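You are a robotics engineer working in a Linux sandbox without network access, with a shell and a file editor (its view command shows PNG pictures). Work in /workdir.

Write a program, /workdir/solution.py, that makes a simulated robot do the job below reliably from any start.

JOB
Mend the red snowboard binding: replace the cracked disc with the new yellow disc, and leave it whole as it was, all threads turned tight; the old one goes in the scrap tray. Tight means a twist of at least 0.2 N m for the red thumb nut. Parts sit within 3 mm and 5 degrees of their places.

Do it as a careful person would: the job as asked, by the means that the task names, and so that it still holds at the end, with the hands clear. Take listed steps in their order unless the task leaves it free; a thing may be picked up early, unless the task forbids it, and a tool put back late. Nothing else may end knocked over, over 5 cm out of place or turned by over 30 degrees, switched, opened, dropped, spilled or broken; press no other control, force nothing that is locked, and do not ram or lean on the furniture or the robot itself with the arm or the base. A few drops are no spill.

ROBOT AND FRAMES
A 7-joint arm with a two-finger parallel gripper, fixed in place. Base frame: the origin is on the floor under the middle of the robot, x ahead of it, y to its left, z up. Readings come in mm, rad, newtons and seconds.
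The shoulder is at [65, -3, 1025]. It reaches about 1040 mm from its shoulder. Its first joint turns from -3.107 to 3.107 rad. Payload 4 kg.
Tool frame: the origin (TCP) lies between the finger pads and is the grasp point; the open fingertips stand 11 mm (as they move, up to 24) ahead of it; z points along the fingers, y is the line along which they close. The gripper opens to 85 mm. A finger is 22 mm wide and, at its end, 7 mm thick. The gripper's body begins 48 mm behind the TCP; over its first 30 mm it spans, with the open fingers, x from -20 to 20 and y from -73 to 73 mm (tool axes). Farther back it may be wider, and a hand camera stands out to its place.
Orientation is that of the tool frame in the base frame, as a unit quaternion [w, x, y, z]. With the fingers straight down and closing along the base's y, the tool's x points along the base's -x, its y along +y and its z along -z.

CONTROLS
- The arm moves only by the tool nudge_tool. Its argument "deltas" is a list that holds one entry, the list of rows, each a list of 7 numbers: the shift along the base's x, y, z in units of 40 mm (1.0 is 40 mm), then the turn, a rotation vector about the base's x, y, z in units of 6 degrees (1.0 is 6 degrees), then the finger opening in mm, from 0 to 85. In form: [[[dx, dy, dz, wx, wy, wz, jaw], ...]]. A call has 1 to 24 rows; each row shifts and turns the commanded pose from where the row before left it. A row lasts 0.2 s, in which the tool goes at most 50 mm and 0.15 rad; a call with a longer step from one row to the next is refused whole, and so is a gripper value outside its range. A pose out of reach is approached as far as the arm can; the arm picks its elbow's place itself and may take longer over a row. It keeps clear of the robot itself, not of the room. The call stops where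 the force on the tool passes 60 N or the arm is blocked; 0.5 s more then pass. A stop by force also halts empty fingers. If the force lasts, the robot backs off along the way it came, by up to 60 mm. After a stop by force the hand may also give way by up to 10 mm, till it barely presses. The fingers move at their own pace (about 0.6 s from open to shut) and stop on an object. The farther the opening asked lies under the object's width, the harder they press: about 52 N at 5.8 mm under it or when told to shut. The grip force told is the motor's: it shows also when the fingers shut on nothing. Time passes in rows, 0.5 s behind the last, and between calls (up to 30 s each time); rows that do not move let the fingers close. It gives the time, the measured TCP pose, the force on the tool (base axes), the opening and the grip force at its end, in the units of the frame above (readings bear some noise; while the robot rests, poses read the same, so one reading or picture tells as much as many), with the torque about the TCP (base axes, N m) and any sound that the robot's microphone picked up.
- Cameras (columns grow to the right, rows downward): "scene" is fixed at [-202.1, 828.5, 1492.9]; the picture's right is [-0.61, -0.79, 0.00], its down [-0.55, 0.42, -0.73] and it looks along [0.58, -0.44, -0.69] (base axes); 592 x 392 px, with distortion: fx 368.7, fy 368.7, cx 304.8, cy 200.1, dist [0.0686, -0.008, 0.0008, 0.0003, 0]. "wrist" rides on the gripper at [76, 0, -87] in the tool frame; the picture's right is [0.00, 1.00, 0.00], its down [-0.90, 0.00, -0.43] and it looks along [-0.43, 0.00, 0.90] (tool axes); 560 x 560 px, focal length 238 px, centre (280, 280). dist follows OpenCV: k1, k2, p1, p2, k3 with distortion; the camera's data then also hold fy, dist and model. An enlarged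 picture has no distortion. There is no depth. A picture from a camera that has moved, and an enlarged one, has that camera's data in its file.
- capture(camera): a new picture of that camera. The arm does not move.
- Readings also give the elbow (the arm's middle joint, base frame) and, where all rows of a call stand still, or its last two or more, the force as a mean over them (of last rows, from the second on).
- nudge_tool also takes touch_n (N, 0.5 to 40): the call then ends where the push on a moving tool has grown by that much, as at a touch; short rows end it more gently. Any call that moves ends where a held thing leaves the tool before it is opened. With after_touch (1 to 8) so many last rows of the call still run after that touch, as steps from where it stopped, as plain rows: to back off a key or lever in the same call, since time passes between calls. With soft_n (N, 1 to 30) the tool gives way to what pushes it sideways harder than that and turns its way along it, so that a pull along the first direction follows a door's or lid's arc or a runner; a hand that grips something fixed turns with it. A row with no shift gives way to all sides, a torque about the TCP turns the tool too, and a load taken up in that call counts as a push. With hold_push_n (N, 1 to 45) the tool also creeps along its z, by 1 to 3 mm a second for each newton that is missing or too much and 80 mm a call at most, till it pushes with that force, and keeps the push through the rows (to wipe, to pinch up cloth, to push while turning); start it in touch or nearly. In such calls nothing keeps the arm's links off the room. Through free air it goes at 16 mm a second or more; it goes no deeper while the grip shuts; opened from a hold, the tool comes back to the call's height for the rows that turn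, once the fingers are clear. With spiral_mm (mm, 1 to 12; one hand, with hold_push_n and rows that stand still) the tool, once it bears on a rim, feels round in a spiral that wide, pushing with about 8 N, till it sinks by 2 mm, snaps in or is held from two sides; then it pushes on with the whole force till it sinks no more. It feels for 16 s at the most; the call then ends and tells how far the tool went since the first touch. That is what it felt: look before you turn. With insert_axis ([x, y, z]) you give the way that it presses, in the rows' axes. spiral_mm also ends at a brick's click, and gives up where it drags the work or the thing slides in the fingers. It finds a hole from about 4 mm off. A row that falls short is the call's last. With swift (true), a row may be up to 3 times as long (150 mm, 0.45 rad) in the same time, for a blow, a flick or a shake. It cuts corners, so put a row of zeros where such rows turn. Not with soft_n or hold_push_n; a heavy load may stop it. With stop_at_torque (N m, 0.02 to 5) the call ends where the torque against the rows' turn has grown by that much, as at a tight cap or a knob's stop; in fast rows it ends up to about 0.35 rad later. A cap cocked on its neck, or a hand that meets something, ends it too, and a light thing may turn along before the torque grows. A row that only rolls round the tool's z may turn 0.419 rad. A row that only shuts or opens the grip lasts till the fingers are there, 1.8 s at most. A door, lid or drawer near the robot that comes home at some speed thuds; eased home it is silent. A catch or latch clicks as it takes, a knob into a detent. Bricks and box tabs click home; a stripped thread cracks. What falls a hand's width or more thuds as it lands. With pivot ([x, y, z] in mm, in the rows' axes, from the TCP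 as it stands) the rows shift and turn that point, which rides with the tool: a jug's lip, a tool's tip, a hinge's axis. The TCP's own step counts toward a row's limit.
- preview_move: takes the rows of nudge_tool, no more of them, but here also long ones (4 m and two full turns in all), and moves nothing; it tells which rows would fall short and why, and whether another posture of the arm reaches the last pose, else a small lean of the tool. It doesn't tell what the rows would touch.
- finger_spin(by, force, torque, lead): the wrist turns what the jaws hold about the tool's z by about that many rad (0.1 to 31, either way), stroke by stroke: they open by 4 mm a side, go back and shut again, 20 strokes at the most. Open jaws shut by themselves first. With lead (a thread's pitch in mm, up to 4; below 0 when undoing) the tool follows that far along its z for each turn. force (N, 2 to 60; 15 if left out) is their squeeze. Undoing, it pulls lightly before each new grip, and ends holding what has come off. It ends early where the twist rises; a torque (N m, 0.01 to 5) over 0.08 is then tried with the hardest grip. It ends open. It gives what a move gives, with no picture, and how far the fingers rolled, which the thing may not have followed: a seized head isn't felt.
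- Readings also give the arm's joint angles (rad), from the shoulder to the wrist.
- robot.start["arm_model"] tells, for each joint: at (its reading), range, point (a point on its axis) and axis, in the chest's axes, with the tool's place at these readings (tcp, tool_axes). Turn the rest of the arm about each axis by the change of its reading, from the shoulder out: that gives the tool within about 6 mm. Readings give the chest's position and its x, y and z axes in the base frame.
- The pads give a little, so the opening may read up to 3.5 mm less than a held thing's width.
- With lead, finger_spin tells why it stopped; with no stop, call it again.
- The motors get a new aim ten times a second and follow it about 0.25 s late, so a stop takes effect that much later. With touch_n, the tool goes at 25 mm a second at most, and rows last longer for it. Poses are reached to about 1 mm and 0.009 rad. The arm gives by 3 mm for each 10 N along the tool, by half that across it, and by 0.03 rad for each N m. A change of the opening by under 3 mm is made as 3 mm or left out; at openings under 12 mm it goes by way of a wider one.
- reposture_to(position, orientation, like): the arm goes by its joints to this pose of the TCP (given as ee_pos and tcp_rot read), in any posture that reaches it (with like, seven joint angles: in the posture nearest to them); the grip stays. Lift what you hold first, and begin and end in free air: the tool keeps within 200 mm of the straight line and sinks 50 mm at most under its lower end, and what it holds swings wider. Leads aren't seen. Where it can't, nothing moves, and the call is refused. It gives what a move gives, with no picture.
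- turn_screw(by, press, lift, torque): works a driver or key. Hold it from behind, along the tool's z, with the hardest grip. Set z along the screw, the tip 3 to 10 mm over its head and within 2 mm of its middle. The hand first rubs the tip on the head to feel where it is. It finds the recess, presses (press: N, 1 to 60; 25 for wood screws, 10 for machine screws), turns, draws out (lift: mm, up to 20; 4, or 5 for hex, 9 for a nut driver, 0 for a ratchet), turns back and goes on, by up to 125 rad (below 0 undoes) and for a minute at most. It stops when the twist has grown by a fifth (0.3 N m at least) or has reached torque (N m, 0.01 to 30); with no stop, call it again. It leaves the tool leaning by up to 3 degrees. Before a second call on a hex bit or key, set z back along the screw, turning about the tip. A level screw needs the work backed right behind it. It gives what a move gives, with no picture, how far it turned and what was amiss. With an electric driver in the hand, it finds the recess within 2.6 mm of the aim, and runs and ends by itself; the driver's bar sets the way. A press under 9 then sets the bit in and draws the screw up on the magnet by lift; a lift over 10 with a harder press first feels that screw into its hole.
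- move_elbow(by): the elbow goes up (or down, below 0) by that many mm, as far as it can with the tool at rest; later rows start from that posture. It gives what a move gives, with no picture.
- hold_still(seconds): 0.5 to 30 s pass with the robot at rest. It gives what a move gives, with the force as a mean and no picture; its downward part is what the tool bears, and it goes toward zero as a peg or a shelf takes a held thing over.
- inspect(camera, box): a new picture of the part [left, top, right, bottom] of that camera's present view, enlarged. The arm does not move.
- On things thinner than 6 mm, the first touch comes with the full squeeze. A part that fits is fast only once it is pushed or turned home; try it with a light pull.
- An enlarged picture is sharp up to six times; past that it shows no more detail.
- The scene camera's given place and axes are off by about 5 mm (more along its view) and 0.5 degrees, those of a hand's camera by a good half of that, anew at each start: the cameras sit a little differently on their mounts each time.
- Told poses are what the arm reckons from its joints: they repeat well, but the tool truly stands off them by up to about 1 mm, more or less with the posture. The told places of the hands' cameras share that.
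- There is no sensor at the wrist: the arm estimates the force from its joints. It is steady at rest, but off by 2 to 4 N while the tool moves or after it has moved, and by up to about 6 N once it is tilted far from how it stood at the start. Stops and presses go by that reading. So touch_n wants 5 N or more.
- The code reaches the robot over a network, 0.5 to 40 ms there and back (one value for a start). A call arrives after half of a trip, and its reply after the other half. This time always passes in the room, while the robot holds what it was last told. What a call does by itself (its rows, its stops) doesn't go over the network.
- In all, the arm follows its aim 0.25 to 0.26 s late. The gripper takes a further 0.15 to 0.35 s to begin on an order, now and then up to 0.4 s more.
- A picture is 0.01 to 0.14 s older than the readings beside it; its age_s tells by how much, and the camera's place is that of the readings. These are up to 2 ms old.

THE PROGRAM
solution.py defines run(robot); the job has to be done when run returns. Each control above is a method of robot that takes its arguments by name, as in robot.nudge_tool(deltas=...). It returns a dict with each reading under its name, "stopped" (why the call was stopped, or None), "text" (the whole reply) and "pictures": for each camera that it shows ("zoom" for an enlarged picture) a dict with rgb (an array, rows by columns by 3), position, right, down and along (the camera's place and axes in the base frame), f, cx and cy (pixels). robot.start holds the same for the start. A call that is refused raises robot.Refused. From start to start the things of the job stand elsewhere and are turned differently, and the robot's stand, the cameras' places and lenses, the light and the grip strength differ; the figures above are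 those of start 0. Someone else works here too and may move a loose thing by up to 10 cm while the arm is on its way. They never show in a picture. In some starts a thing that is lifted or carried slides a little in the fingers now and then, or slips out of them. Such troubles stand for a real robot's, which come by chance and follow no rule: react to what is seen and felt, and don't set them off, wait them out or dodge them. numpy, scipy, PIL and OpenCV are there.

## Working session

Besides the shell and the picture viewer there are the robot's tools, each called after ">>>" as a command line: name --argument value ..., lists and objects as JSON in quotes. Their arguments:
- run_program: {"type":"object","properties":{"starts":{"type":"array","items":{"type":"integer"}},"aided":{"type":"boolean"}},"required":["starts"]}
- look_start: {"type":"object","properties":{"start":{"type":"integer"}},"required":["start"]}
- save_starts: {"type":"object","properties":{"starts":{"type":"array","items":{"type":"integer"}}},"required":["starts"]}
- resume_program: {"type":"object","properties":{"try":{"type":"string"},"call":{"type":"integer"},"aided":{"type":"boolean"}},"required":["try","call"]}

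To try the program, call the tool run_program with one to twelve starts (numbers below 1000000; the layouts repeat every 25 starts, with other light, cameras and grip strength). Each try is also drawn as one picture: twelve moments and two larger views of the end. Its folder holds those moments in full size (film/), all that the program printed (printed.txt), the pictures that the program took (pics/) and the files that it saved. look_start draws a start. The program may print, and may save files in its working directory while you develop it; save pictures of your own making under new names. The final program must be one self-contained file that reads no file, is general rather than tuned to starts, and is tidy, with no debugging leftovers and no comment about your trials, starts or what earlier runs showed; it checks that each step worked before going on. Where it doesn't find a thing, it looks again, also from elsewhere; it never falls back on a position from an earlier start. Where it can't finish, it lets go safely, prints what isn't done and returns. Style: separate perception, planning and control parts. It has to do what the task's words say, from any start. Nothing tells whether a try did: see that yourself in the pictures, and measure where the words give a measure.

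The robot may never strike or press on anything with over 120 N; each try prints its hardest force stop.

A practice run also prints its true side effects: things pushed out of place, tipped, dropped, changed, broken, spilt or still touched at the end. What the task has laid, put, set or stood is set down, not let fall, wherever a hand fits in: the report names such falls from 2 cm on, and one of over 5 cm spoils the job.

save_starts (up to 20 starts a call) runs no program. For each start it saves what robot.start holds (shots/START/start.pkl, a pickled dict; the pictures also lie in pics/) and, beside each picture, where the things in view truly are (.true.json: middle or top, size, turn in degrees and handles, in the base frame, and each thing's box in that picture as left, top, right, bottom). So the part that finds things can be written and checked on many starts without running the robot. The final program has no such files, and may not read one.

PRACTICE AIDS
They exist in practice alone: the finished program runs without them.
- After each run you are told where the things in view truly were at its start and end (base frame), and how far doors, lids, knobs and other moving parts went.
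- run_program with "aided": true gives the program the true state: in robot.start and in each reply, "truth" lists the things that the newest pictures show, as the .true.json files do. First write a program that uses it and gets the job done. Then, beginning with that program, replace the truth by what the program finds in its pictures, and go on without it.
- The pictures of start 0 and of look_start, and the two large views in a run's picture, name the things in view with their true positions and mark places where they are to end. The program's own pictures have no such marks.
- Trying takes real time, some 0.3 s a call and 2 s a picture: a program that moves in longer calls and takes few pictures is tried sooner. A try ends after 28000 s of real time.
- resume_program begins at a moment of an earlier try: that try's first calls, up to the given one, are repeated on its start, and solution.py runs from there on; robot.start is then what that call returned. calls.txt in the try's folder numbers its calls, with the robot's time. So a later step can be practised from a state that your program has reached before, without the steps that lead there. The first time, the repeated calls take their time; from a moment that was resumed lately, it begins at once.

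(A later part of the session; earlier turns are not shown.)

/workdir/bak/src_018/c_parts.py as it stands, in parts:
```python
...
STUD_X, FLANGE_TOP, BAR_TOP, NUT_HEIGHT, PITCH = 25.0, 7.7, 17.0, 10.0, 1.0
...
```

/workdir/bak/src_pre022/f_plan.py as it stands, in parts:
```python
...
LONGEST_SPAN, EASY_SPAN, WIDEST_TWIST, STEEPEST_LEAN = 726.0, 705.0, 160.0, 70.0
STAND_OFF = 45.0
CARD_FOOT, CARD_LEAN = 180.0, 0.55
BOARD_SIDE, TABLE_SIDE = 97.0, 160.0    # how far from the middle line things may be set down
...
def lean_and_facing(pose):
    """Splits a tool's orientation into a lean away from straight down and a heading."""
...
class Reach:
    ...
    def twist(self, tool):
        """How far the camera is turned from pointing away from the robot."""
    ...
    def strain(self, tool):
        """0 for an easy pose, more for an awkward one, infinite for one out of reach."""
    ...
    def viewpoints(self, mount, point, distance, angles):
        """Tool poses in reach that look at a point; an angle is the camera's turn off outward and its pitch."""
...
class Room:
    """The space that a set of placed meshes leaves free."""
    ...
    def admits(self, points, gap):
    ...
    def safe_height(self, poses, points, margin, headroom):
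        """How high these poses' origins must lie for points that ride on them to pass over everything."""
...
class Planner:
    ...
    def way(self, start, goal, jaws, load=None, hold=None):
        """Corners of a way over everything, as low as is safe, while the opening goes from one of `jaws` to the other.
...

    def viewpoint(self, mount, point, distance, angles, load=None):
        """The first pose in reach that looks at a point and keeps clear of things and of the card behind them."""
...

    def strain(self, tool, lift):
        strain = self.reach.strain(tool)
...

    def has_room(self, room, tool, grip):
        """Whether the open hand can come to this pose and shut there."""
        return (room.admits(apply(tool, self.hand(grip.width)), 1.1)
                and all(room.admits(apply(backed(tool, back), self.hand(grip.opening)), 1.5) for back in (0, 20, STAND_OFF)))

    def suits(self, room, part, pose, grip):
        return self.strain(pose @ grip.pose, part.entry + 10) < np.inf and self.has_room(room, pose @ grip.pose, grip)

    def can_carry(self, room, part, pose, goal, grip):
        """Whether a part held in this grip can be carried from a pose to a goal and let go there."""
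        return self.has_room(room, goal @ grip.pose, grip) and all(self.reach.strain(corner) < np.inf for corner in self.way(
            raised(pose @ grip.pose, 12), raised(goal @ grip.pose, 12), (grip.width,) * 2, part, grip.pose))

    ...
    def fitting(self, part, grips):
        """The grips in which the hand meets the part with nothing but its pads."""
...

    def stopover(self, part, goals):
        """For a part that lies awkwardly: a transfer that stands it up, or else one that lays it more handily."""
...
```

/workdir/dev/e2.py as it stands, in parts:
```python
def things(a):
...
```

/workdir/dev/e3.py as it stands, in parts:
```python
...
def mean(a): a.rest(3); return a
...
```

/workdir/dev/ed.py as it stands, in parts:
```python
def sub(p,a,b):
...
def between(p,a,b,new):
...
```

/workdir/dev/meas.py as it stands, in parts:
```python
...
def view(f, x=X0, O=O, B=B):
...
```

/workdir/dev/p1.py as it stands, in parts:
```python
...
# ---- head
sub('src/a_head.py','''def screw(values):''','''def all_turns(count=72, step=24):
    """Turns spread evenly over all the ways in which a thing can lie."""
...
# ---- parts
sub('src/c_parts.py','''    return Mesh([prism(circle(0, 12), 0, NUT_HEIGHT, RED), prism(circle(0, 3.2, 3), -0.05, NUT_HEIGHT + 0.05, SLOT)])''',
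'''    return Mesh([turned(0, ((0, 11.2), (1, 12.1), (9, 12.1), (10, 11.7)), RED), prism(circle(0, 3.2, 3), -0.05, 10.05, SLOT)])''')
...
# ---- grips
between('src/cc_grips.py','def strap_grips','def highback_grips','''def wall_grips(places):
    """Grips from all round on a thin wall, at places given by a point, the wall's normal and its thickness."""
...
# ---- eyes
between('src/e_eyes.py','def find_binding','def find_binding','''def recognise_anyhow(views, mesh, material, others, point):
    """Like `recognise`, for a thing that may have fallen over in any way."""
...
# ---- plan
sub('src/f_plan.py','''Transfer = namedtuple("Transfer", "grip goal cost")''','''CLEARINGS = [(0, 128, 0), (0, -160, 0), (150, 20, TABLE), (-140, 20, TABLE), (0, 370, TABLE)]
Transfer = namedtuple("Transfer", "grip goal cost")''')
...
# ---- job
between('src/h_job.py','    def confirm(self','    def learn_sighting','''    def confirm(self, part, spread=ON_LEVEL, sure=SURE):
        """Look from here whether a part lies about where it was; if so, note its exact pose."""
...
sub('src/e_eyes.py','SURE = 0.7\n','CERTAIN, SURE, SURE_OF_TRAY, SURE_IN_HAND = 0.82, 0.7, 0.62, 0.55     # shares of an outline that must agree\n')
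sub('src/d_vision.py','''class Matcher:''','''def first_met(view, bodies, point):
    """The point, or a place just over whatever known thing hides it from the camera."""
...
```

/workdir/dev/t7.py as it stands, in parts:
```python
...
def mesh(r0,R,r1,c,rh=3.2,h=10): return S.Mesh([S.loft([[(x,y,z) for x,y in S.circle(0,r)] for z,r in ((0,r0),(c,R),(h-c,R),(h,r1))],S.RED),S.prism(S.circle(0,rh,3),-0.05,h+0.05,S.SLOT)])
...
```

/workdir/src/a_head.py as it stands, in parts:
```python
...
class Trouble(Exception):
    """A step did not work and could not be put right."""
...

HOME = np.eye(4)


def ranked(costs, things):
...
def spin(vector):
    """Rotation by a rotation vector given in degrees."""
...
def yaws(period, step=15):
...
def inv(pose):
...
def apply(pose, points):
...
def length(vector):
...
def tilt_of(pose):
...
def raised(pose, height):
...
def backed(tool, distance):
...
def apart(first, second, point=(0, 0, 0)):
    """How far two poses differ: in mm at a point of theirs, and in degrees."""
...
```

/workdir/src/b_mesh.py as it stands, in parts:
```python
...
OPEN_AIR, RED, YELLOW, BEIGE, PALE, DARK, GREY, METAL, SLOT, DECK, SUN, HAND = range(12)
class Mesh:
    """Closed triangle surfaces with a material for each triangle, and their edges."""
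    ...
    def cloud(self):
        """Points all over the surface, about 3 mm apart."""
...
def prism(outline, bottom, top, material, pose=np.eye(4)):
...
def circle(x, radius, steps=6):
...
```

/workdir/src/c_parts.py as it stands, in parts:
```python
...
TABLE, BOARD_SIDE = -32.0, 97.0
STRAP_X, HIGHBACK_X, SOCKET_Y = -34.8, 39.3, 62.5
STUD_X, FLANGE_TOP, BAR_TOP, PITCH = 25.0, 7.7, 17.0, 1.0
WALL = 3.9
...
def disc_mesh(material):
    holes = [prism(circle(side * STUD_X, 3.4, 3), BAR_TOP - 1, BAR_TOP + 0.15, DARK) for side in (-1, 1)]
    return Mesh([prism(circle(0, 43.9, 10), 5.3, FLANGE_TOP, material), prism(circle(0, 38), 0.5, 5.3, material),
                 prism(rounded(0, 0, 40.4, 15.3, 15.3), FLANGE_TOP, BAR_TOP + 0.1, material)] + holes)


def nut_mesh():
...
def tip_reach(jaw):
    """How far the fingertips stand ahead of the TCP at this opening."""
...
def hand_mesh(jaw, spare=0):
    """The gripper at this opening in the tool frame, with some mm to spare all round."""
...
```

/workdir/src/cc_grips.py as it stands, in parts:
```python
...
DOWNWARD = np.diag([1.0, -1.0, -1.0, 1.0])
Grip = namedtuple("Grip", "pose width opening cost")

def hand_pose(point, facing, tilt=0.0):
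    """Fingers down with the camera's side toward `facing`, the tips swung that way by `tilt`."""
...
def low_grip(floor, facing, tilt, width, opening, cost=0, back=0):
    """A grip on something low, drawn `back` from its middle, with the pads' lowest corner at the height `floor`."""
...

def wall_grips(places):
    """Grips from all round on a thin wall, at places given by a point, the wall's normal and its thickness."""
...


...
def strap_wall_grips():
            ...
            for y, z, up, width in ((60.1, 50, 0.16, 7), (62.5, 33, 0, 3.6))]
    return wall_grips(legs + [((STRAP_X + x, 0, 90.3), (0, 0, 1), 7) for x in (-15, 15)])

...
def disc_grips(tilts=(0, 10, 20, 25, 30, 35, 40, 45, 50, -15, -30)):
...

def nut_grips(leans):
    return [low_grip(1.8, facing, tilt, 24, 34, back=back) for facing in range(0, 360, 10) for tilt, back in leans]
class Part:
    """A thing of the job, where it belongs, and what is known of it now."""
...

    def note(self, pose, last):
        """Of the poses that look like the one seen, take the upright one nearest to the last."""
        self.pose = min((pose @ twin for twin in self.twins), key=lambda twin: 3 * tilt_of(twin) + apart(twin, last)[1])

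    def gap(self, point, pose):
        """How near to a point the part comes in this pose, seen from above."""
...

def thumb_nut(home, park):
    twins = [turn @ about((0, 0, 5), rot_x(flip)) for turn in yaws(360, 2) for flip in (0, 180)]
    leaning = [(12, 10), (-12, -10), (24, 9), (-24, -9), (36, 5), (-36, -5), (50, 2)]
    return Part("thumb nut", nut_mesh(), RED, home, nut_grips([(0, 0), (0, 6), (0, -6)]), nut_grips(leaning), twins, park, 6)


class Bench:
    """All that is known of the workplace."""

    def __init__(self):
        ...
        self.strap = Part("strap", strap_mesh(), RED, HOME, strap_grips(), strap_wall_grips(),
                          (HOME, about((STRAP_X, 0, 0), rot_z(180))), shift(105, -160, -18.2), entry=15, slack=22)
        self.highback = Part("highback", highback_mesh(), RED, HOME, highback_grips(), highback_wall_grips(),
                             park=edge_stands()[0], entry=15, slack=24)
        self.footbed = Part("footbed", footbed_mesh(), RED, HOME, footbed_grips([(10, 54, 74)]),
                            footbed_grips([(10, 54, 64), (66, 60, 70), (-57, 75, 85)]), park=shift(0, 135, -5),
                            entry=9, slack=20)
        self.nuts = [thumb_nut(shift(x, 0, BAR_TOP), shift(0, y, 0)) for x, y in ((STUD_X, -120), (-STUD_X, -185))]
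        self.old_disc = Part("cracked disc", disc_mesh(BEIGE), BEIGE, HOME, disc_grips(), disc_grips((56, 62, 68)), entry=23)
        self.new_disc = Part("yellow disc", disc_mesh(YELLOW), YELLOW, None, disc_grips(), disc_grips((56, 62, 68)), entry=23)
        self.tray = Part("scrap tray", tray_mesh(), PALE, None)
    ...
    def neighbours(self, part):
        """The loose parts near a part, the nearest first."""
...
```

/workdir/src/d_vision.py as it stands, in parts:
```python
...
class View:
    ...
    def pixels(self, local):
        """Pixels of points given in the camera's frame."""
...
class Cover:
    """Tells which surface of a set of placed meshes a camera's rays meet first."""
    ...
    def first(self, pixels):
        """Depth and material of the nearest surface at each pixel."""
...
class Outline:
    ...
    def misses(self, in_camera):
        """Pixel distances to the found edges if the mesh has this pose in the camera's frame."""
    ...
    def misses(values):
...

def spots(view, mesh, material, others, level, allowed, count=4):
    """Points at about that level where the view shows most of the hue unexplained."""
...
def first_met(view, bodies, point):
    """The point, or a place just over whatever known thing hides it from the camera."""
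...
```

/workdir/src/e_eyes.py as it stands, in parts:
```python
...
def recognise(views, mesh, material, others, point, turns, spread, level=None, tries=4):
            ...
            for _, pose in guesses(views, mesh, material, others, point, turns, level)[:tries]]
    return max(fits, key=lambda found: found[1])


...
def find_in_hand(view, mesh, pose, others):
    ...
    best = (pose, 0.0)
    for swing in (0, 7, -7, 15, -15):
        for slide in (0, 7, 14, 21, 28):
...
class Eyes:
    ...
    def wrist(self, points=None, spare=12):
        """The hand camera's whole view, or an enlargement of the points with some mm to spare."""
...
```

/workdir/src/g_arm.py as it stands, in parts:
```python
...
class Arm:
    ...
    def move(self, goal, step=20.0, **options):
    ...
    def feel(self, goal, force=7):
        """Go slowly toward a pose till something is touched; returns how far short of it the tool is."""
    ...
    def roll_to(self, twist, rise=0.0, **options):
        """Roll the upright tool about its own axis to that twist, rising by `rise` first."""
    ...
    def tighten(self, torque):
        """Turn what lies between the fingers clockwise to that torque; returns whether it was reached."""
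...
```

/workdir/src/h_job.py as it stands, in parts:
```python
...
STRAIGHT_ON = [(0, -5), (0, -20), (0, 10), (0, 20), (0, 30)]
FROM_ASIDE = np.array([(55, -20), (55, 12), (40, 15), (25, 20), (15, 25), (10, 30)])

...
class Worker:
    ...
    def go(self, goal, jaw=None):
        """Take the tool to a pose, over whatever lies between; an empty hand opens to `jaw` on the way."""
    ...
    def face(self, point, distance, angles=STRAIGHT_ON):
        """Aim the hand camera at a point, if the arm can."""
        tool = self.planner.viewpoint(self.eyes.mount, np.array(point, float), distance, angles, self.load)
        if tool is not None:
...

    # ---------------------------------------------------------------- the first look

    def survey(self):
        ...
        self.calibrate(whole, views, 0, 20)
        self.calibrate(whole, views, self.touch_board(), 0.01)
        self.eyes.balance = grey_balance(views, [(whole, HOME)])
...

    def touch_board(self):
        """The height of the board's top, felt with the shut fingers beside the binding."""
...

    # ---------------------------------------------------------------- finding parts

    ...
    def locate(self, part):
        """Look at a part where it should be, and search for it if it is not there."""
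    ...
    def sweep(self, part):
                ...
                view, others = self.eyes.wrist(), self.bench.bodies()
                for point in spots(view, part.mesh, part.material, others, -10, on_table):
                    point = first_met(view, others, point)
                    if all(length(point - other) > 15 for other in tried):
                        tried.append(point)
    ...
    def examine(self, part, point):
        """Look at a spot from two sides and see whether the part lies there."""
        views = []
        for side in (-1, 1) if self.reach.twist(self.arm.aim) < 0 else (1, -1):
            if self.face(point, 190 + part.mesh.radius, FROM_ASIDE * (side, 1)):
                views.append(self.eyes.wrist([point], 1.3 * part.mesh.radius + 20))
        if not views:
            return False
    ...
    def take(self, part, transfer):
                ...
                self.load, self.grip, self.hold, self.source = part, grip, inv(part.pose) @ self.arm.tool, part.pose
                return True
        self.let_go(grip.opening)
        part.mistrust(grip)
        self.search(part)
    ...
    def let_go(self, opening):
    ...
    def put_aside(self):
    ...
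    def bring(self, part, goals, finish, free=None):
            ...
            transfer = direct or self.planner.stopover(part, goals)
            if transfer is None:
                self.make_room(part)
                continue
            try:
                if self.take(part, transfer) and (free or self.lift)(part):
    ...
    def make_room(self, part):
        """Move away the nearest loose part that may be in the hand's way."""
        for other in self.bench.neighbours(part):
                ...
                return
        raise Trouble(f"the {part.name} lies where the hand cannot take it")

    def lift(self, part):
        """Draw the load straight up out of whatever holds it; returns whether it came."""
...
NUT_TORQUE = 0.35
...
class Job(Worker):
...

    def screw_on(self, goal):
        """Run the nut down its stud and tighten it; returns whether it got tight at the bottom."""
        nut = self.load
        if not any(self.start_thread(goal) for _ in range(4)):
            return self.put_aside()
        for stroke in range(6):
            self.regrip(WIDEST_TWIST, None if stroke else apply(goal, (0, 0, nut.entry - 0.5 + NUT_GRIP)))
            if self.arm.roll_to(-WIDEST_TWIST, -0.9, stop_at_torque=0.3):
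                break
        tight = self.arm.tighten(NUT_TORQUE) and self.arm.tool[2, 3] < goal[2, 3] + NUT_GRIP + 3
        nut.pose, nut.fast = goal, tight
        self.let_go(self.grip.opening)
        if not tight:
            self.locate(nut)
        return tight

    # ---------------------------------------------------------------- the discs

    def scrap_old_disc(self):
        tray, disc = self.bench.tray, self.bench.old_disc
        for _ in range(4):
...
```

```bash
cd /workdir; awk -F'[][]' '($2>=95 && $2<=140) || ($2>=270 && $2<=335) || ($2>=690 && $2<=800)|| ($2>=1030 && $2<=1130)' runs/022_start0/log.txt | sed 's/  */ /g' | cut -c1-170; cd dev; python3 track.py 022 'red-striped footbed' 0; python3 track.py 022 'yellow disc' 0 7;  python3 track.py 022 'red thumb nut' 5 11
```

```text
[99] feel 0.8 p=[ 89.6 -36.5 111.9] l=[24. -5.] f=62 F=[ 0. -0. 1.] w=30.2
[101] take True cost 8 p=[ 89. -36.9 112. ] l=[24. -5.] f=62 F=[-0. 0. 2.] w=6.1 goal [-152.7 -160. -35.5][0. 0. 0.]
[102] in-hand 013 moved [-0.3 0.2 -0.3][-0. -0. 0.] 0.9
[104] ! heard: pop
[105] in-hand 014 moved [-0. -0.1 0.1][-0. -0.1 0.2] 0.93
[105] load [ 0.2 0.9 18.8][-0.2 0. -0.4] TRUTH-err [ 0.1 0.3 -0. ] dyaw -0.2 tilt 0.2/0
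[109] ! heard: pop
[110] in-hand 015 moved [-3.7 1.5 29.5][ 3. 7. -5.8] 0.56
[110] load [-151. -145.8 -34. ][ 7.7 -2.5 5.8] TRUTH-err [ 5.4 -24.1 -20.2] dyaw 18.9 tilt 8.1/42
[117] feel 0.8 p=[ -65.1 -201.5 114.7] l=[16. -4.] f=56 F=[-1. 0. 2.] w=5.8
[118] ! stopped in row 3: F touch
[118] feel 14.5 p=[ -65. -201.2 114.5] l=[16. -4.] f=56 F=[-1. -2. 3.] w=5.8
[119] ! stopped in row 3: F touch
[119] feel 14.2 p=[ -65.2 -201.1 114.2] l=[16. -4.] f=56 F=[-2. -1. 3.] w=5.8
[120] ! stopped in row 3: F touch
[120] feel 14.0 p=[ -64.6 -201.7 114. ] l=[16. -4.] f=56 F=[-1. -0. 1.] w=5.8
[122] let go p=[ -67.8 -214.7 157.1] l=[16. -4.] f=56 F=[-0. -0. -0.] w=29.9
[123] confirm highback 016 False 0.0 moved [3.2 8.5] [-153.2 -152.7 -27.5][ 0.1 -0.1 -8.6] TRUTH-err [-25.3 -17.5 21.6] dyaw 29.2 tilt 0.1/81
[128] confirm highback 017 False 0.01 moved [0.9 2.2] [-151.4 -162.5 -27.6][ 0.1 -0.1 2.2] TRUTH-err [-26.1 -18.2 21.6] dyaw 29.2 tilt 0.1/81
[128] search highback
[130] spots 018 [[-60.0, -134.0, -10.0], [27.0, 19.0, -10.0], [-171.0, -27.0, -10.0], [307.0, 79.0, -10.0]]
[139] recognise 019 [ -60. -135. 5.] [ 14. -187.9 -61.7][ 0. 0.1 148.2] 0.15 4s
[139] recognise 020 [ -60. -135. 5.] [-134.2 -99. 84.9][ 19.6 79.2 -24.5] 0.95 4s
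[139] found [-134.2 -99. 84.9][ 19.6 79.2 -24.5] TRUTH-err [-0.2 0.1 1.4] dyaw -4.8 tilt 80.8/81
[139] set_down FAILED p=[ -38.3 -117.4 175.3] l=[ 3. -5.] f=35 F=[-1. -0. 2.] w=85.3
[139] STOPOVER highback [-134.2 -99. 84.9][ 19.6 79.2 -24.5] -> ('[-15.4 -33.2 83.5][ 61.2 63.6 -73.1]', '[ 25.8 -62.5 40.8][155.9 0. 90. ]', 2) 3s
[270] ! stopped in row 4: F touch
[270] feel 6.5 p=[ -64.1 -197.7 77.1] l=[24. -5.] f=62 F=[-1. -0. 1.] w=6.1
[273] let go p=[ -68.1 -215.8 119. ] l=[24. -5.] f=62 F=[ 1. 0. -0.] w=29.9
[273] confirm highback 032 True 0.95 moved [0.8 0.1] [-152.5 -160.7 -35. ][0.1 0. 0.1] TRUTH-err [ 0.2 0.3 -1. ] dyaw 0.3 tilt 0.1/0
[273] bring footbed
[283] feel 0.3 p=[10.2 -0.2 34. ] l=[ 0. -0.] f=-0 F=[-1. -1. 1.] w=74.5
[288] let go p=[ 9.6 -0.3 79.2] l=[-0. 0.] f=-0 F=[-0. -1. -0.] w=74.2
[288] MISSED footbed 54 29.9
[288] search footbed
[290] spots 033 [[-128.0, -21.0, -10.0], [305.0, 72.0, -10.0]]
[299] recognise 034 [-128. -21. -10.] [-219.8 -56. -32.4][ 0. -0. 19.1] 0.3 4s
[299] recognise 035 [-128. -21. -10.] [-98.1 -14.3 -4.7][ 3.9 -22.8 18.8] 0.92 4s
[299] found [-98.1 -14.3 -4.7][ 3.9 -22.8 18.8] TRUTH-err [ 0.1 0.5 -0.2] dyaw 0.3 tilt 23.1/23
[299] take False cost 3 p=[-111.2 0.1 158.1] l=[ 4. -4.] f=48 F=[-0. -1. 1.] w=85.3 goal [ 0. 135. -5.][0. 0. 0.]
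[326] confirm footbed 036 True 0.91 moved [0.2 0.1] [-98. -14.4 -4.5][ 3.8 -22.9 18.7] TRUTH-err [ 0.2 0.4 -0. ] dyaw 0.2 tilt 23.1/23
[335] feel 0.8 p=[-102.2 -15.1 30.4] l=[ 8. -21.] f=19 F=[-1. -2. 2.] w=74.2
[692] take True cost 8 p=[ 0.1 0.1 32. ] l=[ 0. -0.] f=-0 F=[-2. -1. 2.] w=29.9 goal [-73.7 399.8 -28.4][ 0. -0.1 30.1]
[692] in-hand 056 moved [ 0.8 -0. -0.6][ 0.1 0.7 -0.4] 0.98
[696] in-hand 057 moved [0.5 0. 0. ][ 0. -0.5 -0. ] 0.93
[696] load [ 0. -0. 27.1][0. 0.5 0. ] TRUTH-err [-0.5 -0.6 -0.3] dyaw 0.3 tilt 0.5/0
[698] ! stopped in row 8: the held thing left the tool
[698] EXC in travel Slipped() p=[-23.7 128.7 76. ] l=[-0. -0.] f=10 F=[-1. -2. 0.] w=0.0
[701] let go p=[-23.7 128.6 121. ] l=[ 0. -0.] f=10 F=[-1. -1. -0.] w=43.6
[701] search cracked disc
[703] spots 058 [[-17.0, 74.0, -10.0], [-174.0, 480.0, -10.0], [-172.0, 200.0, -10.0], [-2.0, -315.0, -10.0]]
[711] sag 25 [ 25. 40. -40. 88. 24. 58. 36.] p=[-12.4 87.2 127.5] l=[ 5. -3.] f=60 F=[-0. -1. -0.] w=85.0
[712] recognise 059 [-16. 76. 5.] [-14.1 81. 32.1][ -2.9 -5.5 -174.5] 0.95 4s
[712] found [-14.1 81. 32.1][ -2.9 -5.5 -174.5] TRUTH-err [ 0.1 -0.4 0.6] dyaw 0.6 tilt 4.1/5
[719] confirm cracked disc 060 True 0.94 moved [0.4 0.5] [-13.7 81.1 32.2][ -3. -6.3 -174.5] TRUTH-err [ 0.4 -0.2 0.8] dyaw 0.6 tilt 4.5/5
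[726] feel 0.8 p=[-12.9 84.1 63.8] l=[-4. 2.] f=5 F=[-1. -1. 1.] w=43.6
[728] take True cost 7 p=[-12.9 84. 63.8] l=[-4. 2.] f=5 F=[-1. -0. 1.] w=29.9 goal [-73.7 399.8 -28.4][ 0.2 0. -149.9]
[730] in-hand 061 moved [ 0.3 -0.3 0.4][ 0.2 -0.4 -0.1] 0.88
[730] load [-14.3 80.9 43.9][ -3.6 -6. -174.4] TRUTH-err [0.6 0.3 0.4] dyaw -0.4 tilt 4.6/5
[736] confirm scrap tray 062 True 0.96 moved [0.6 0.2] [-73.4 400.3 -32. ][-0.2 -0.2 89.9] TRUTH-err [-0. -0.1 7.6] dyaw 0.2 tilt 0.2/None
[738] in-hand 063 moved [ 0.1 -0.2 0.2][-0.3 -0.2 0.1] 0.93
[738] load [-73.9 399.9 -16.7][ 0.1 -0.5 -150.2] TRUTH-err [ 0.1 0.2 -0. ] dyaw 0.1 tilt 0.4/0
[740] feel 0.9 p=[-74.5 400.3 11.4] l=[-0. -1.] f=30 F=[-1. -1. -0.] w=29.9
[741] ! stopped in row 4: F touch
[741] feel 6.3 p=[-73.8 400.6 4.2] l=[ 0. -1.] f=30 F=[-1. -1. 1.] w=29.9
[743] let go p=[-74.2 400.2 49.9] l=[ 0. -1.] f=30 F=[-1. -0. -0.] w=42.8
[744] confirm cracked disc 064 True 0.92 moved [0.9 0.2] [-74.2 400.6 -28.2][ -0.1 0.1 -149.9] TRUTH-err [0.6 0.1 0.5] dyaw 0.3 tilt 0.1/0
[745] confirm scrap tray 065 True 0.97 moved [0.3 0.1] [-73.5 400.6 -32. ][-0.2 -0.3 90. ] TRUTH-err [-0.2 0.2 7.6] dyaw 0.2 tilt 0.3/None
[749] confirm baseplate 066 True 0.92 moved [0.2 0.1] [-0.2 -0.2 0.1][-0.1 0.1 0.1] TRUTH-err [-0.1 -0. 0.3] dyaw 0.3 tilt 0.1/0
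[749] baseplate [ 0.1 -0. 0.1][-0. 0. 0.1]
[749] bring yellow disc
[753] confirm yellow disc 067 True 0.95 moved [0.4 0.2] [193.4 169.9 -31.9][ -0.1 -0. 105.1] TRUTH-err [-0.3 0.4 0.8] dyaw 0.4 tilt 0.1/0
[762] feel 0.5 p=[195.4 170.2 -10.1] l=[ 2. -10.] f=15 F=[-0. -2. 1.] w=85.0
[765] take True cost 37 p=[195.4 170.5 -9.2] l=[ 3. -10.] f=15 F=[-0. -1. 4.] w=79.9 goal [0. 0. 0.][0. 0. 0.]
[766] in-hand 068 moved [ 0.2 0.1 -0.1][ 0. 0.7 -0.6] 0.92
[766] load [194.2 169.9 -20.3][ -0.8 -0.5 105.8] TRUTH-err [0.4 0.4 0.5] dyaw 1.0 tilt 0.8/0
[771] ! stopped in row 16: the held thing left the tool
[771] EXC in travel Slipped() p=[155.3 -1. 55.3] l=[-0. -8.] f=-6 F=[ 0. -1. 0.] w=0.0
[774] let go p=[149.7 -0.7 99.8] l=[-0. -8.] f=-6 F=[-1. -1. 0.] w=85.3
[774] search yellow disc
[776] spots 069 [[183.0, -1.0, -10.0]]
[786] recognise 070 [183. -1. -10.] [182.7 -1.4 -32. ][ 0.1 0.1 101.3] 0.98 4s
[786] found [182.7 -1.4 -32. ][ 0.1 0.1 101.3] TRUTH-err [1.1 0.2 0.7] dyaw 0.5 tilt 0.1/0
[795] confirm yellow disc 071 True 0.94 moved [0.4 0.5] [182.3 -1.6 -31.8][ -0.4 0.3 101.3] TRUTH-err [0.7 0.1 0.9] dyaw 0.6 tilt 0.5/0
[1034] is_held_down True p=[-25.8 -0.1 48.9] l=[ 1. -2.] f=-160 F=[1. 1. 3.] w=23.8
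[1034] start_thread True
[1064] ! stopped in row 7: the torque grew by the amount asked
[1128] ! fingers rolled: 14.992 | strokes: 6
0 (seen None) t29:[(4,0,20)] (seen 105) t110:[(-101,-16,15)] (seen 326) t339:[(-101,-16,27)] (seen 339) t347:[(-56,43,18)] (seen 382) t394:[(-56,42,29)] (seen 394) t398:[(0,134,38)] (seen 398) t404:[(0,134,14)] (seen 406) t420:[(0,134,26)] (seen 420) t422:[(4,135,38)] (seen 422) t428:[(4,135,14)] (seen 1437) t1448:[(5,134,26)] (seen 1448) t1452:[(4,0,50)] (seen 1452) t1460:[(4,0,33)] (seen 1460) t1480:[(4,0,20)]
0 (seen None) t29:[(194,169,-24)] (seen 753) t766:[(194,169,-12)] (seen 766) t776:[(182,-2,-24)] (seen 795) t808:[(183,-2,-12)] (seen 808) t813:[(0,1,41)] (seen 813) t820:[(0,0,35)] (seen 824) t831:[(-1,1,9)]
7 (seen None) t29:[(178,392,-23)] (seen 615) t626:[(178,392,-11)] (seen 626) t636:[(176,154,-24)] (seen 656) t669:[(176,154,-12)] (seen 669) t675:[(0,0,42)] (seen 675) t682:[(0,1,37)] (seen 682) t689:[(0,0,35)] (seen 696) t703:[(0,0,10)]
5 (seen None) t248:[(-24,0,22),(25,1,22)] (seen 248) t361:[(26,0,46)] (seen 361) t368:[(-2,-120,17)] (seen 368) t374:[(-1,-120,5)] (seen 374) t483:[(-24,0,46)] (seen 483) t491:[(-2,-185,16)] (seen 491) t497:[(-1,-184,5)] (seen 497) t534:[(-1,-120,5)] (seen 578) t580:[(38,-153,5)] (seen 580) t583:[(-1,-184,5),(38,-153,5)] (seen 608) t618:[(-1,-184,5),(37,-153,17)] (seen 618) t627:[(-14,-119,16),(-1,-184,5)] (seen 627) t633:[(-15,-121,5),(-1,-184,5)] (seen 639) t649:[(-16,-122,18),(-1,-184,5)] (seen 649) t658:[(-1,-184,5),(27,1,38)] (seen 658) t666:[(-1,-184,5),(25,1,32)] (seen 666) t672:[(-1,-184,5),(25,-1,33)] (seen 672) t679:[(-1,-184,5),(25,1,32)] (seen 679) t794:[(-1,-184,5),(25,1,22)] (seen 794) t803:[(-2,-185,17),(25,1,22)] (seen 803) t811:[(-24,0,39),(25,1,22)] (seen 811) t818:[(-24,0,33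),(25,1,22)] (seen 828) t947:[(-24,0,22),(25,1,22)]
11 (seen None) t237:[(-25,1,24)] (seen 237) t246:[(-25,1,24),(26,0,24)] (seen 246) t365:[(25,-1,48)] (seen 365) t372:[(-1,-120,19)] (seen 372) t378:[(-1,-120,7)] (seen 378) t490:[(-25,-1,47)] (seen 490) t498:[(0,-184,19)] (seen 498) t503:[(0,-184,7)] (seen 503) t539:[(-1,-120,7)] (seen 585) t597:[(0,-120,18)] (seen 597) t606:[(26,0,40)] (seen 606) t613:[(25,1,35)] (seen 619) t740:[(26,0,24),(29,-135,7)] (seen 984) t1002:[(26,0,24),(30,-135,18)] (seen 1002) t1012:[(-25,0,41),(26,0,24)] (seen 1012) t1019:[(-25,1,35),(26,0,24)] (seen 1026) t1146:[(-25,1,24),(26,0,24)]
```

```bash
cd /workdir/runs/022_start0; python3 - <<'P'
import cv2,numpy as np,glob
a=[cv2.imread(glob.glob(f'{n:03d}_*.jpg')[0])[:,:560] for n in (14,15,16)]
cv2.imwrite('/workdir/pics/m.png',cv2.resize(np.hstack(a),None,fx=.85,fy=.85,interpolation=cv2.INTER_AREA))
P
```

```text
(no output)
```

View /workdir/pics/m.png

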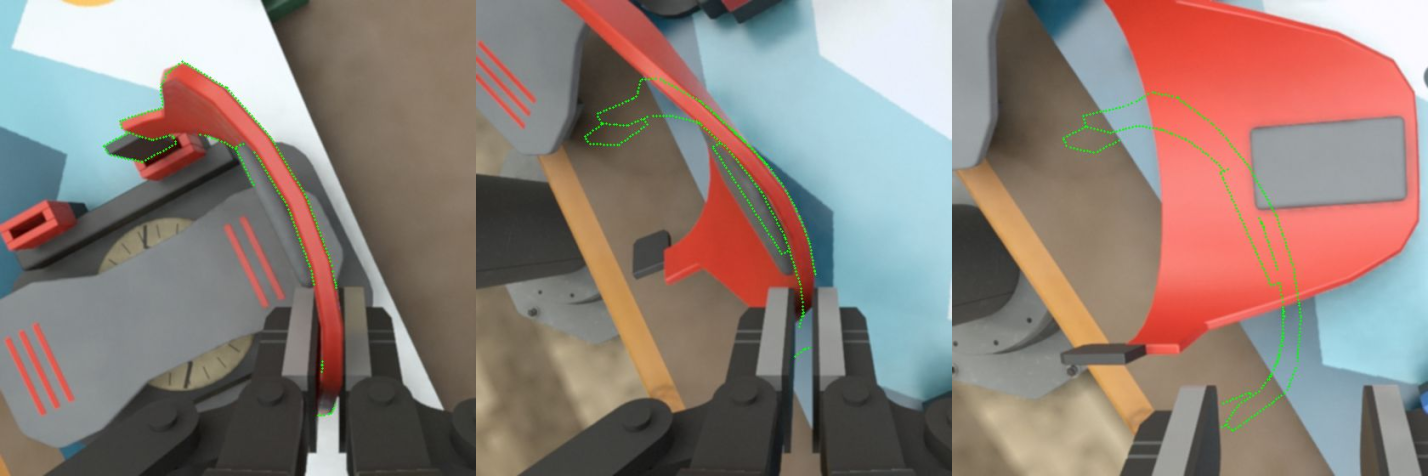

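```bash
cd /workdir; cp -r src bak/src_022; cd dev; python3 - <<'P'
from ed import *
# ---- parts and grips
sub('src/a_head.py','HOME = np.eye(4)\n','HOME = np.eye(4)\n')
sub('src/cc_grips.py','wall_grips(legs + [((STRAP_X + x, 0, 90.3), (0, 0, 1), 7) for x in (-15, 15)])','wall_grips(legs + [((STRAP_X + x, 0, 88.2), (0, 0, 1), 11.5) for x in (-15, 15)])')
sub('src/cc_grips.py','entry=15, slack=22)','entry=15, slack=28)')
sub('src/cc_grips.py','entry=15, slack=24)','entry=15, slack=45)')
sub('src/cc_grips.py','entry=9, slack=20)','entry=9, slack=28)')
sub('src/cc_grips.py','''def nut_grips(leans):''','''def spare_disc_grips():
    spigot = [low_grip(0.6 - FLANGE_BOTTOM, facing, tilt, 76, 85) for facing in range(0, 360, 20) for tilt in (0, 25, 45, 55)]
    return disc_grips((56, 62, 68)) + carried_over(spigot, DOWNWARD)


def nut_grips(leans):''')
sub('src/cc_grips.py','''def wall_grips(places):''','''def carried_over(grips, turn):
    return [grip._replace(pose=turn @ grip.pose) for grip in grips]


def wall_grips(places):''')
sub('src/c_parts.py','STUD_X, FLANGE_TOP, BAR_TOP, PITCH = 25.0, 7.7, 17.0, 1.0','FLANGE_BOTTOM, FLANGE_TOP, BAR_TOP = 5.3, 7.7, 17.0\nSTUD_X, NUT_HEIGHT, PITCH = 25.0, 10.0, 1.0')
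sub('src/c_parts.py','''    return Mesh([prism(circle(0, 43.9, 10), 5.3, FLANGE_TOP, material), prism(circle(0, 38), 0.5, 5.3, material),
''','''    return Mesh([prism(circle(0, 43.9, 10), FLANGE_BOTTOM, FLANGE_TOP, material),
                 prism(circle(0, 38), 0.5, FLANGE_BOTTOM, material),
''')
sub('src/cc_grips.py','BEIGE, HOME, disc_grips(), disc_grips((56, 62, 68)),','BEIGE, HOME, disc_grips(), spare_disc_grips(),')
sub('src/cc_grips.py','YELLOW, None, disc_grips(), disc_grips((56, 62, 68)),','YELLOW, None, disc_grips(), spare_disc_grips(),')
between('src/cc_grips.py','def thumb_nut(','class Bench','''def thumb_nut(home, park):
    twins = [turn @ side for turn in yaws(360, 2) for side in (HOME, NUT_OVER)]
    leaning = nut_grips([(12, 10), (-12, -10), (24, 9), (-24, -9), (36, 5), (-36, -5), (50, 2)])
    spare = leaning + carried_over(nut_grips([(0, 0), (55, 0), (62, 0)]), NUT_OVER)
    return Part("thumb nut", nut_mesh(), RED, home, nut_grips([(0, 0), (0, 6), (0, -6)]), spare, twins, park, entry=6)


''')
sub('src/cc_grips.py','Grip = namedtuple','NUT_OVER = raised(DOWNWARD, NUT_HEIGHT)\nGrip = namedtuple')
between('src/cc_grips.py','    def note(self','    def gap(','''    def note(self, pose, last):
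        """Of the poses that look like the one seen, take the nearest to the last, and in doubt the upright one."""
        self.pose = min((pose @ twin for twin in self.twins), key=lambda twin: apart(twin, last)[1] + tilt_of(twin) / 3)

''')
# ---- perception
sub('src/e_eyes.py','''    return max(fits, key=lambda found: found[1])
''','''    return max(((pose, agreement * any(is_in_sight(view, mesh, pose, others) for view in views))
                for pose, agreement in fits), key=lambda found: found[1])


def is_in_sight(view, mesh, pose, others):
    """Whether a fair part of a mesh in this pose is not hidden by other things."""
    local = apply(inv(view.pose) @ pose, mesh.cloud[::len(mesh.cloud) // 200])
    return np.mean(Cover(view, others).first(view.pixels(local))[0] > local[:, 2] - 2) > 0.4
''')
sub('src/e_eyes.py','for swing in (0, 7, -7, 15, -15):','for swing in (0, 7, -7, 15, -15, 25, -25, 35, -35, 45, -45):')
sub('src/d_vision.py','allowed, count=4):','allowed, count=6):')
# ---- planning
sub('src/f_plan.py','STAND_OFF = 45.0\n','STAND_OFF, TIP_ANGLE = 45.0, 100.0\n')
between('src/f_plan.py','    def viewpoint(self','    def strain(self, tool, lift)','''    def viewpoints(self, mount, point, distance, angles, load=None):
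        """Poses in reach that look at a point and keep clear of things and of the card behind them."""
        room, hand = self.room(load), self.hand(85)[::5]
        for farther in (0, 40, 80):
            for tool in self.reach.viewpoints(mount, point, distance + farther, angles):
                x, _, z = apply(tool, hand).T
                if room.safe_height([tool], hand, 20, 20) == -np.inf and np.all(x < CARD_FOOT + CARD_LEAN * (z - TABLE)):
                    yield tool

    def two_viewpoints(self, mount, point, distance, angles, load=None):
        """Poses that look at a point from two sides, if it can be with nothing in front of it."""
        room, tools = self.room(load), list(self.viewpoints(mount, point, distance, angles, load))
        tools = [tool for tool in tools if room.misses(np.linspace(point, (tool @ mount)[:3, 3], 60)[4:], 10)] or tools
        rays = [(tool @ mount)[:3, 2] for tool in tools]
        return tools[:1] + [tool for _, tool in ranked([max(ray @ rays[0], 0.9) for ray in rays[1:]], tools[1:])[:1]]

''')
between('src/f_plan.py','    def has_room(','    def suits(','''    def has_room(self, room, tool, grip):
        """Whether the open hand can come to this pose and shut there."""
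        return (room.admits(apply(tool, hand_mesh(round(grip.width)).cloud), 1.1) and room.admits(apply(tool, self.wrist), 7)
                and all(room.admits(apply(backed(tool, back), self.hand(grip.opening)), 1.5) for back in (0, 20, STAND_OFF)))

    def would_hook(self, part):
        """Whether a part that is lifted from where it lies would catch a loose one."""
        loose = [(other.mesh, other.pose) for other in self.bench.neighbours(part)]
        swept = np.vstack([apply(raised(part.pose, height), part.mesh.cloud) for height in range(10, 100, 5)])
        return bool(loose) and not Room(loose).misses(swept, 2.5)

''')
between('src/f_plan.py','    def stopover(',None,'''    def tipping(self, part, grips):
        """For a part that lies upside down: a transfer that tips it a little past its side."""
        room = self.room(part)
        for grip in sorted(grips, key=lambda grip: grip.cost / 5 + abs(tilt_of(part.pose @ grip.pose @ DOWNWARD) - 55)):
            hinge = (part.pose @ grip.pose)[:3, 1]
            for tipped in (spin(sign * TIP_ANGLE * hinge) @ part.pose for sign in (1, -1)):
                if (abs(hinge[2]) < 0.2 and tilt_of(tipped @ grip.pose @ DOWNWARD) < STEEPEST_LEAN
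                        and self.suits(room, part, part.pose, grip)):
                    transfer = self.transfer(part, part.pose, self.places(part, tipped), [grip])
                    if transfer:
                        return transfer
        return None

    def stopover(self, part, goals):
        """For a part that lies awkwardly: a transfer that stands it up, or else one that lays it more handily."""
        room, grips = self.room(part), part.grips + self.fitting(part, part.spare_grips)
        stands = [pose for pose in self.stands(part) if self.transfer(part, pose, goals, part.grips)]
        transfer = self.transfer(part, part.pose, stands, grips)
        if transfer is None and tilt_of(part.pose) > 115:
            transfer = self.tipping(part, grips)
        if transfer is None:
            righting = [grip for grip in grips if any(self.suits(room, part, pose, grip) for pose in stands)]
            places = self.places(part, part.pose)
            handy = [pose for pose in places if self.transfer(part, pose, stands, righting)]
            elsewhere = [pose for pose in places if apart(pose, part.pose, part.mesh.middle)[0] > 30]
            transfer = self.transfer(part, part.pose, handy, grips) or self.transfer(part, part.pose, elsewhere, grips)
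        return transfer
''')
# ---- control
sub('src/h_job.py','FROM_ASIDE = np.array([(55, -20), (55, 12), (40, 15), (25, 20), (15, 25), (10, 30)])','''FROM_ASIDE = np.array([(sign * side, pitch) for side, pitch in ((55, -20), (55, 15), (100, -20), (25, 25), (10, 35), (10, -30),
                                                                (100, 20), (55, -38), (55, 38)) for sign in (1, -1)])''')
sub('src/h_job.py','tool = self.planner.viewpoint(self.eyes.mount, np.array(point, float), distance, angles, self.load)','tool = next(self.planner.viewpoints(self.eyes.mount, np.array(point, float), distance, angles, self.load), None)')
sub('src/h_job.py','''                for point in spots(view, part.mesh, part.material, others, -10, on_table):
                    point = first_met(view, others, point)
''','''                points = [first_met(view, others, point) for point in spots(view, part.mesh, part.material, others, -10, on_table)]
                for point in sorted(points, key=lambda point: length(point[:2] - last) // 220):
''')
between('src/h_job.py','        views = []\n        for side in (-1, 1)','        if not views:','''        views, angles = [], FROM_ASIDE * (-1 if self.reach.twist(self.arm.aim) < 0 else 1, 1)
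        for tool in self.planner.two_viewpoints(self.eyes.mount, point, 190 + part.mesh.radius, angles, self.load):
            self.go(tool, 85)
            views.append(self.eyes.wrist([point], 1.3 * part.mesh.radius + 20))
''')
sub('src/h_job.py','''            if transfer is None:
                self.make_room(part)
                continue
''','''            if (transfer is None or self.planner.would_hook(part)) and self.make_room(part):
                continue
            if transfer is None:
                raise Trouble(f"the {part.name} lies where the hand cannot take it")
''')
sub('src/h_job.py','''may be in the hand's way."""''','''may be in the way; returns whether there was one."""''')
sub('src/h_job.py','''                return
        raise Trouble(f"the {part.name} lies where the hand cannot take it")
''','''                return True
        return False
''')
between('src/h_job.py','    def screw_on(','    # ---------------------------------------------------------------- the discs','''    def screw_on(self, goal):
        """Run the nut down its stud and tighten it; returns whether it got tight at the bottom."""
        nut = self.load
        if not any(self.start_thread(goal) for _ in range(3)):
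            self.put_aside()
            nut.pose = nut.pose @ NUT_OVER      # its faces look alike, but only one takes the thread
            return False
        for stroke in range(6):
            self.regrip(WIDEST_TWIST, None if stroke else apply(goal, (0, 0, nut.entry - 0.5 + NUT_GRIP)))
            if self.arm.roll_to(-WIDEST_TWIST, -0.9, stop_at_torque=0.3):
                break
        tight = self.arm.tighten(NUT_TORQUE)
        nut.pose = goal
        self.let_go(self.grip.opening)
        nut.fast = tight and self.touch(apply(goal, (0, 0, NUT_HEIGHT)), 12) < 2
        if not nut.fast:
            self.locate(nut)
        return nut.fast

''')
between('src/h_job.py','    def touch_board(','    # ---------------------------------------------------------------- finding parts','')
sub('src/h_job.py','self.touch_board(), 0.01)','self.touch((0, -120, 0), 40), 0.01)')
sub('src/h_job.py','''    # ---------------------------------------------------------------- the first look
''','''    def touch(self, point, doubt):
        """How far over a point the surface lies, felt with the shut fingers from `doubt` above."""
        tool = raised(hand_pose(point, lean_and_facing(self.arm.aim)[1]), tip_reach(0))
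        self.go(raised(tool, doubt), 0)
        for _ in range(3):
            self.arm.feel(raised(tool, -0.55 * doubt))
            height = self.arm.tool[2, 3] - tool[2, 3]
            if height < doubt / 2:
                break
        self.arm.move(raised(self.arm.tool, 30))
        return height

    # ---------------------------------------------------------------- the first look
''')
P
grep -n "viewpoint(" *.py | head; python3 t3.py | cut -c1-220 | sed -n '2p;4p;8p;13p'
```

```text
0 [-523.   28.] ['stra 7 z44', 'high 8 z61', 'foot 3 z56', 'thum 3 z25', 'thum 16 z25', 'crac 8 z44', 'yell 37 z32', 'thum 3 z25', 'thum 16 z25', 'foot 3 z56', 'high 8 z61', 'stra 7 z44'] 2.6
2 [-472.  -72.] ['stra 7 z44', 'high 7 z61', 'foot 3 z56', 'thum 3 z25', 'thum 16 z25', 'crac 8 z44', 'yell 36 z32', 'thum 3 z25', 'thum 16 z25', 'foot 3 z56', 'high 7 z61', 'stra 7 z44'] 2.3
6 [-622.  -23.] ['stra 33 z44', 'high 16 z61', 'foot 3 z56', 'thum 3 z25', 'thum 16 z25', 'crac 18 z45', 'yell 60 z32', 'thum 3 z25', 'thum 16 z25', 'foot 3 z56', 'high 16 z61', 'stra 33 z44'] 2.4
11 [-622.  -72.] ['stra 10 z44', 'high 10 z61', 'foot 3 z56', 'thum 3 z25', 'thum 16 z25', 'crac 18 z45', 'yell 39 z42', 'thum 3 z25', 'thum 16 z25', 'foot 3 z56', 'high 10 z61', 'stra 10 z44'] 2.5
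```

```bash
cd /workdir; ls; ls src dev bak; wc -l src/*.py; cat dev/mk.sh
```

```text
bak
dev
pics
runs
shots
solution.py
src
start0
bak:
src_018
src_019
src_022
src_pre020
src_pre022

dev:
X0.npy
ba.py
brief.sh
core.py
dbg.py
e1.py
e2.py
e3.py
ed.py
exp.py
fitshape.py
inject.py
layouts.py
lib.py
lib_old.py
meas.py
mk.sh
mki.py
mont.py
p1.py
p2.py
p3.py
shape.pkl
shapes.py
t1.py
t10.py
t11.py
t12.py
t13.py
t14.py
t15.py
t16.py
t2.py
t3.py
t4.py
t5.py
t6.py
t7.py
t8.py
t9.py
track.py
x1.py

src:
a_head.py
b_mesh.py
c_parts.py
cc_grips.py
d_vision.py
e_eyes.py
f_plan.py
g_arm.py
h_job.py
  126 src/a_head.py
   92 src/b_mesh.py
  123 src/c_parts.py
  175 src/cc_grips.py
  301 src/d_vision.py
  120 src/e_eyes.py
  260 src/f_plan.py
  138 src/g_arm.py
  534 src/h_job.py
 1869 total
#!/bin/bash
# mk.sh [files] : sources + given dev files -> solution.py
cd /workdir; python3 - "$@" <<'P'
import sys,glob
t='\n\n'.join(open(f).read().strip('\n')+'\n' for f in sorted(glob.glob('src/*.py'))+sys.argv[1:])
open('solution.py','w').write(t); compile(t,'solution.py','exec')
P
```

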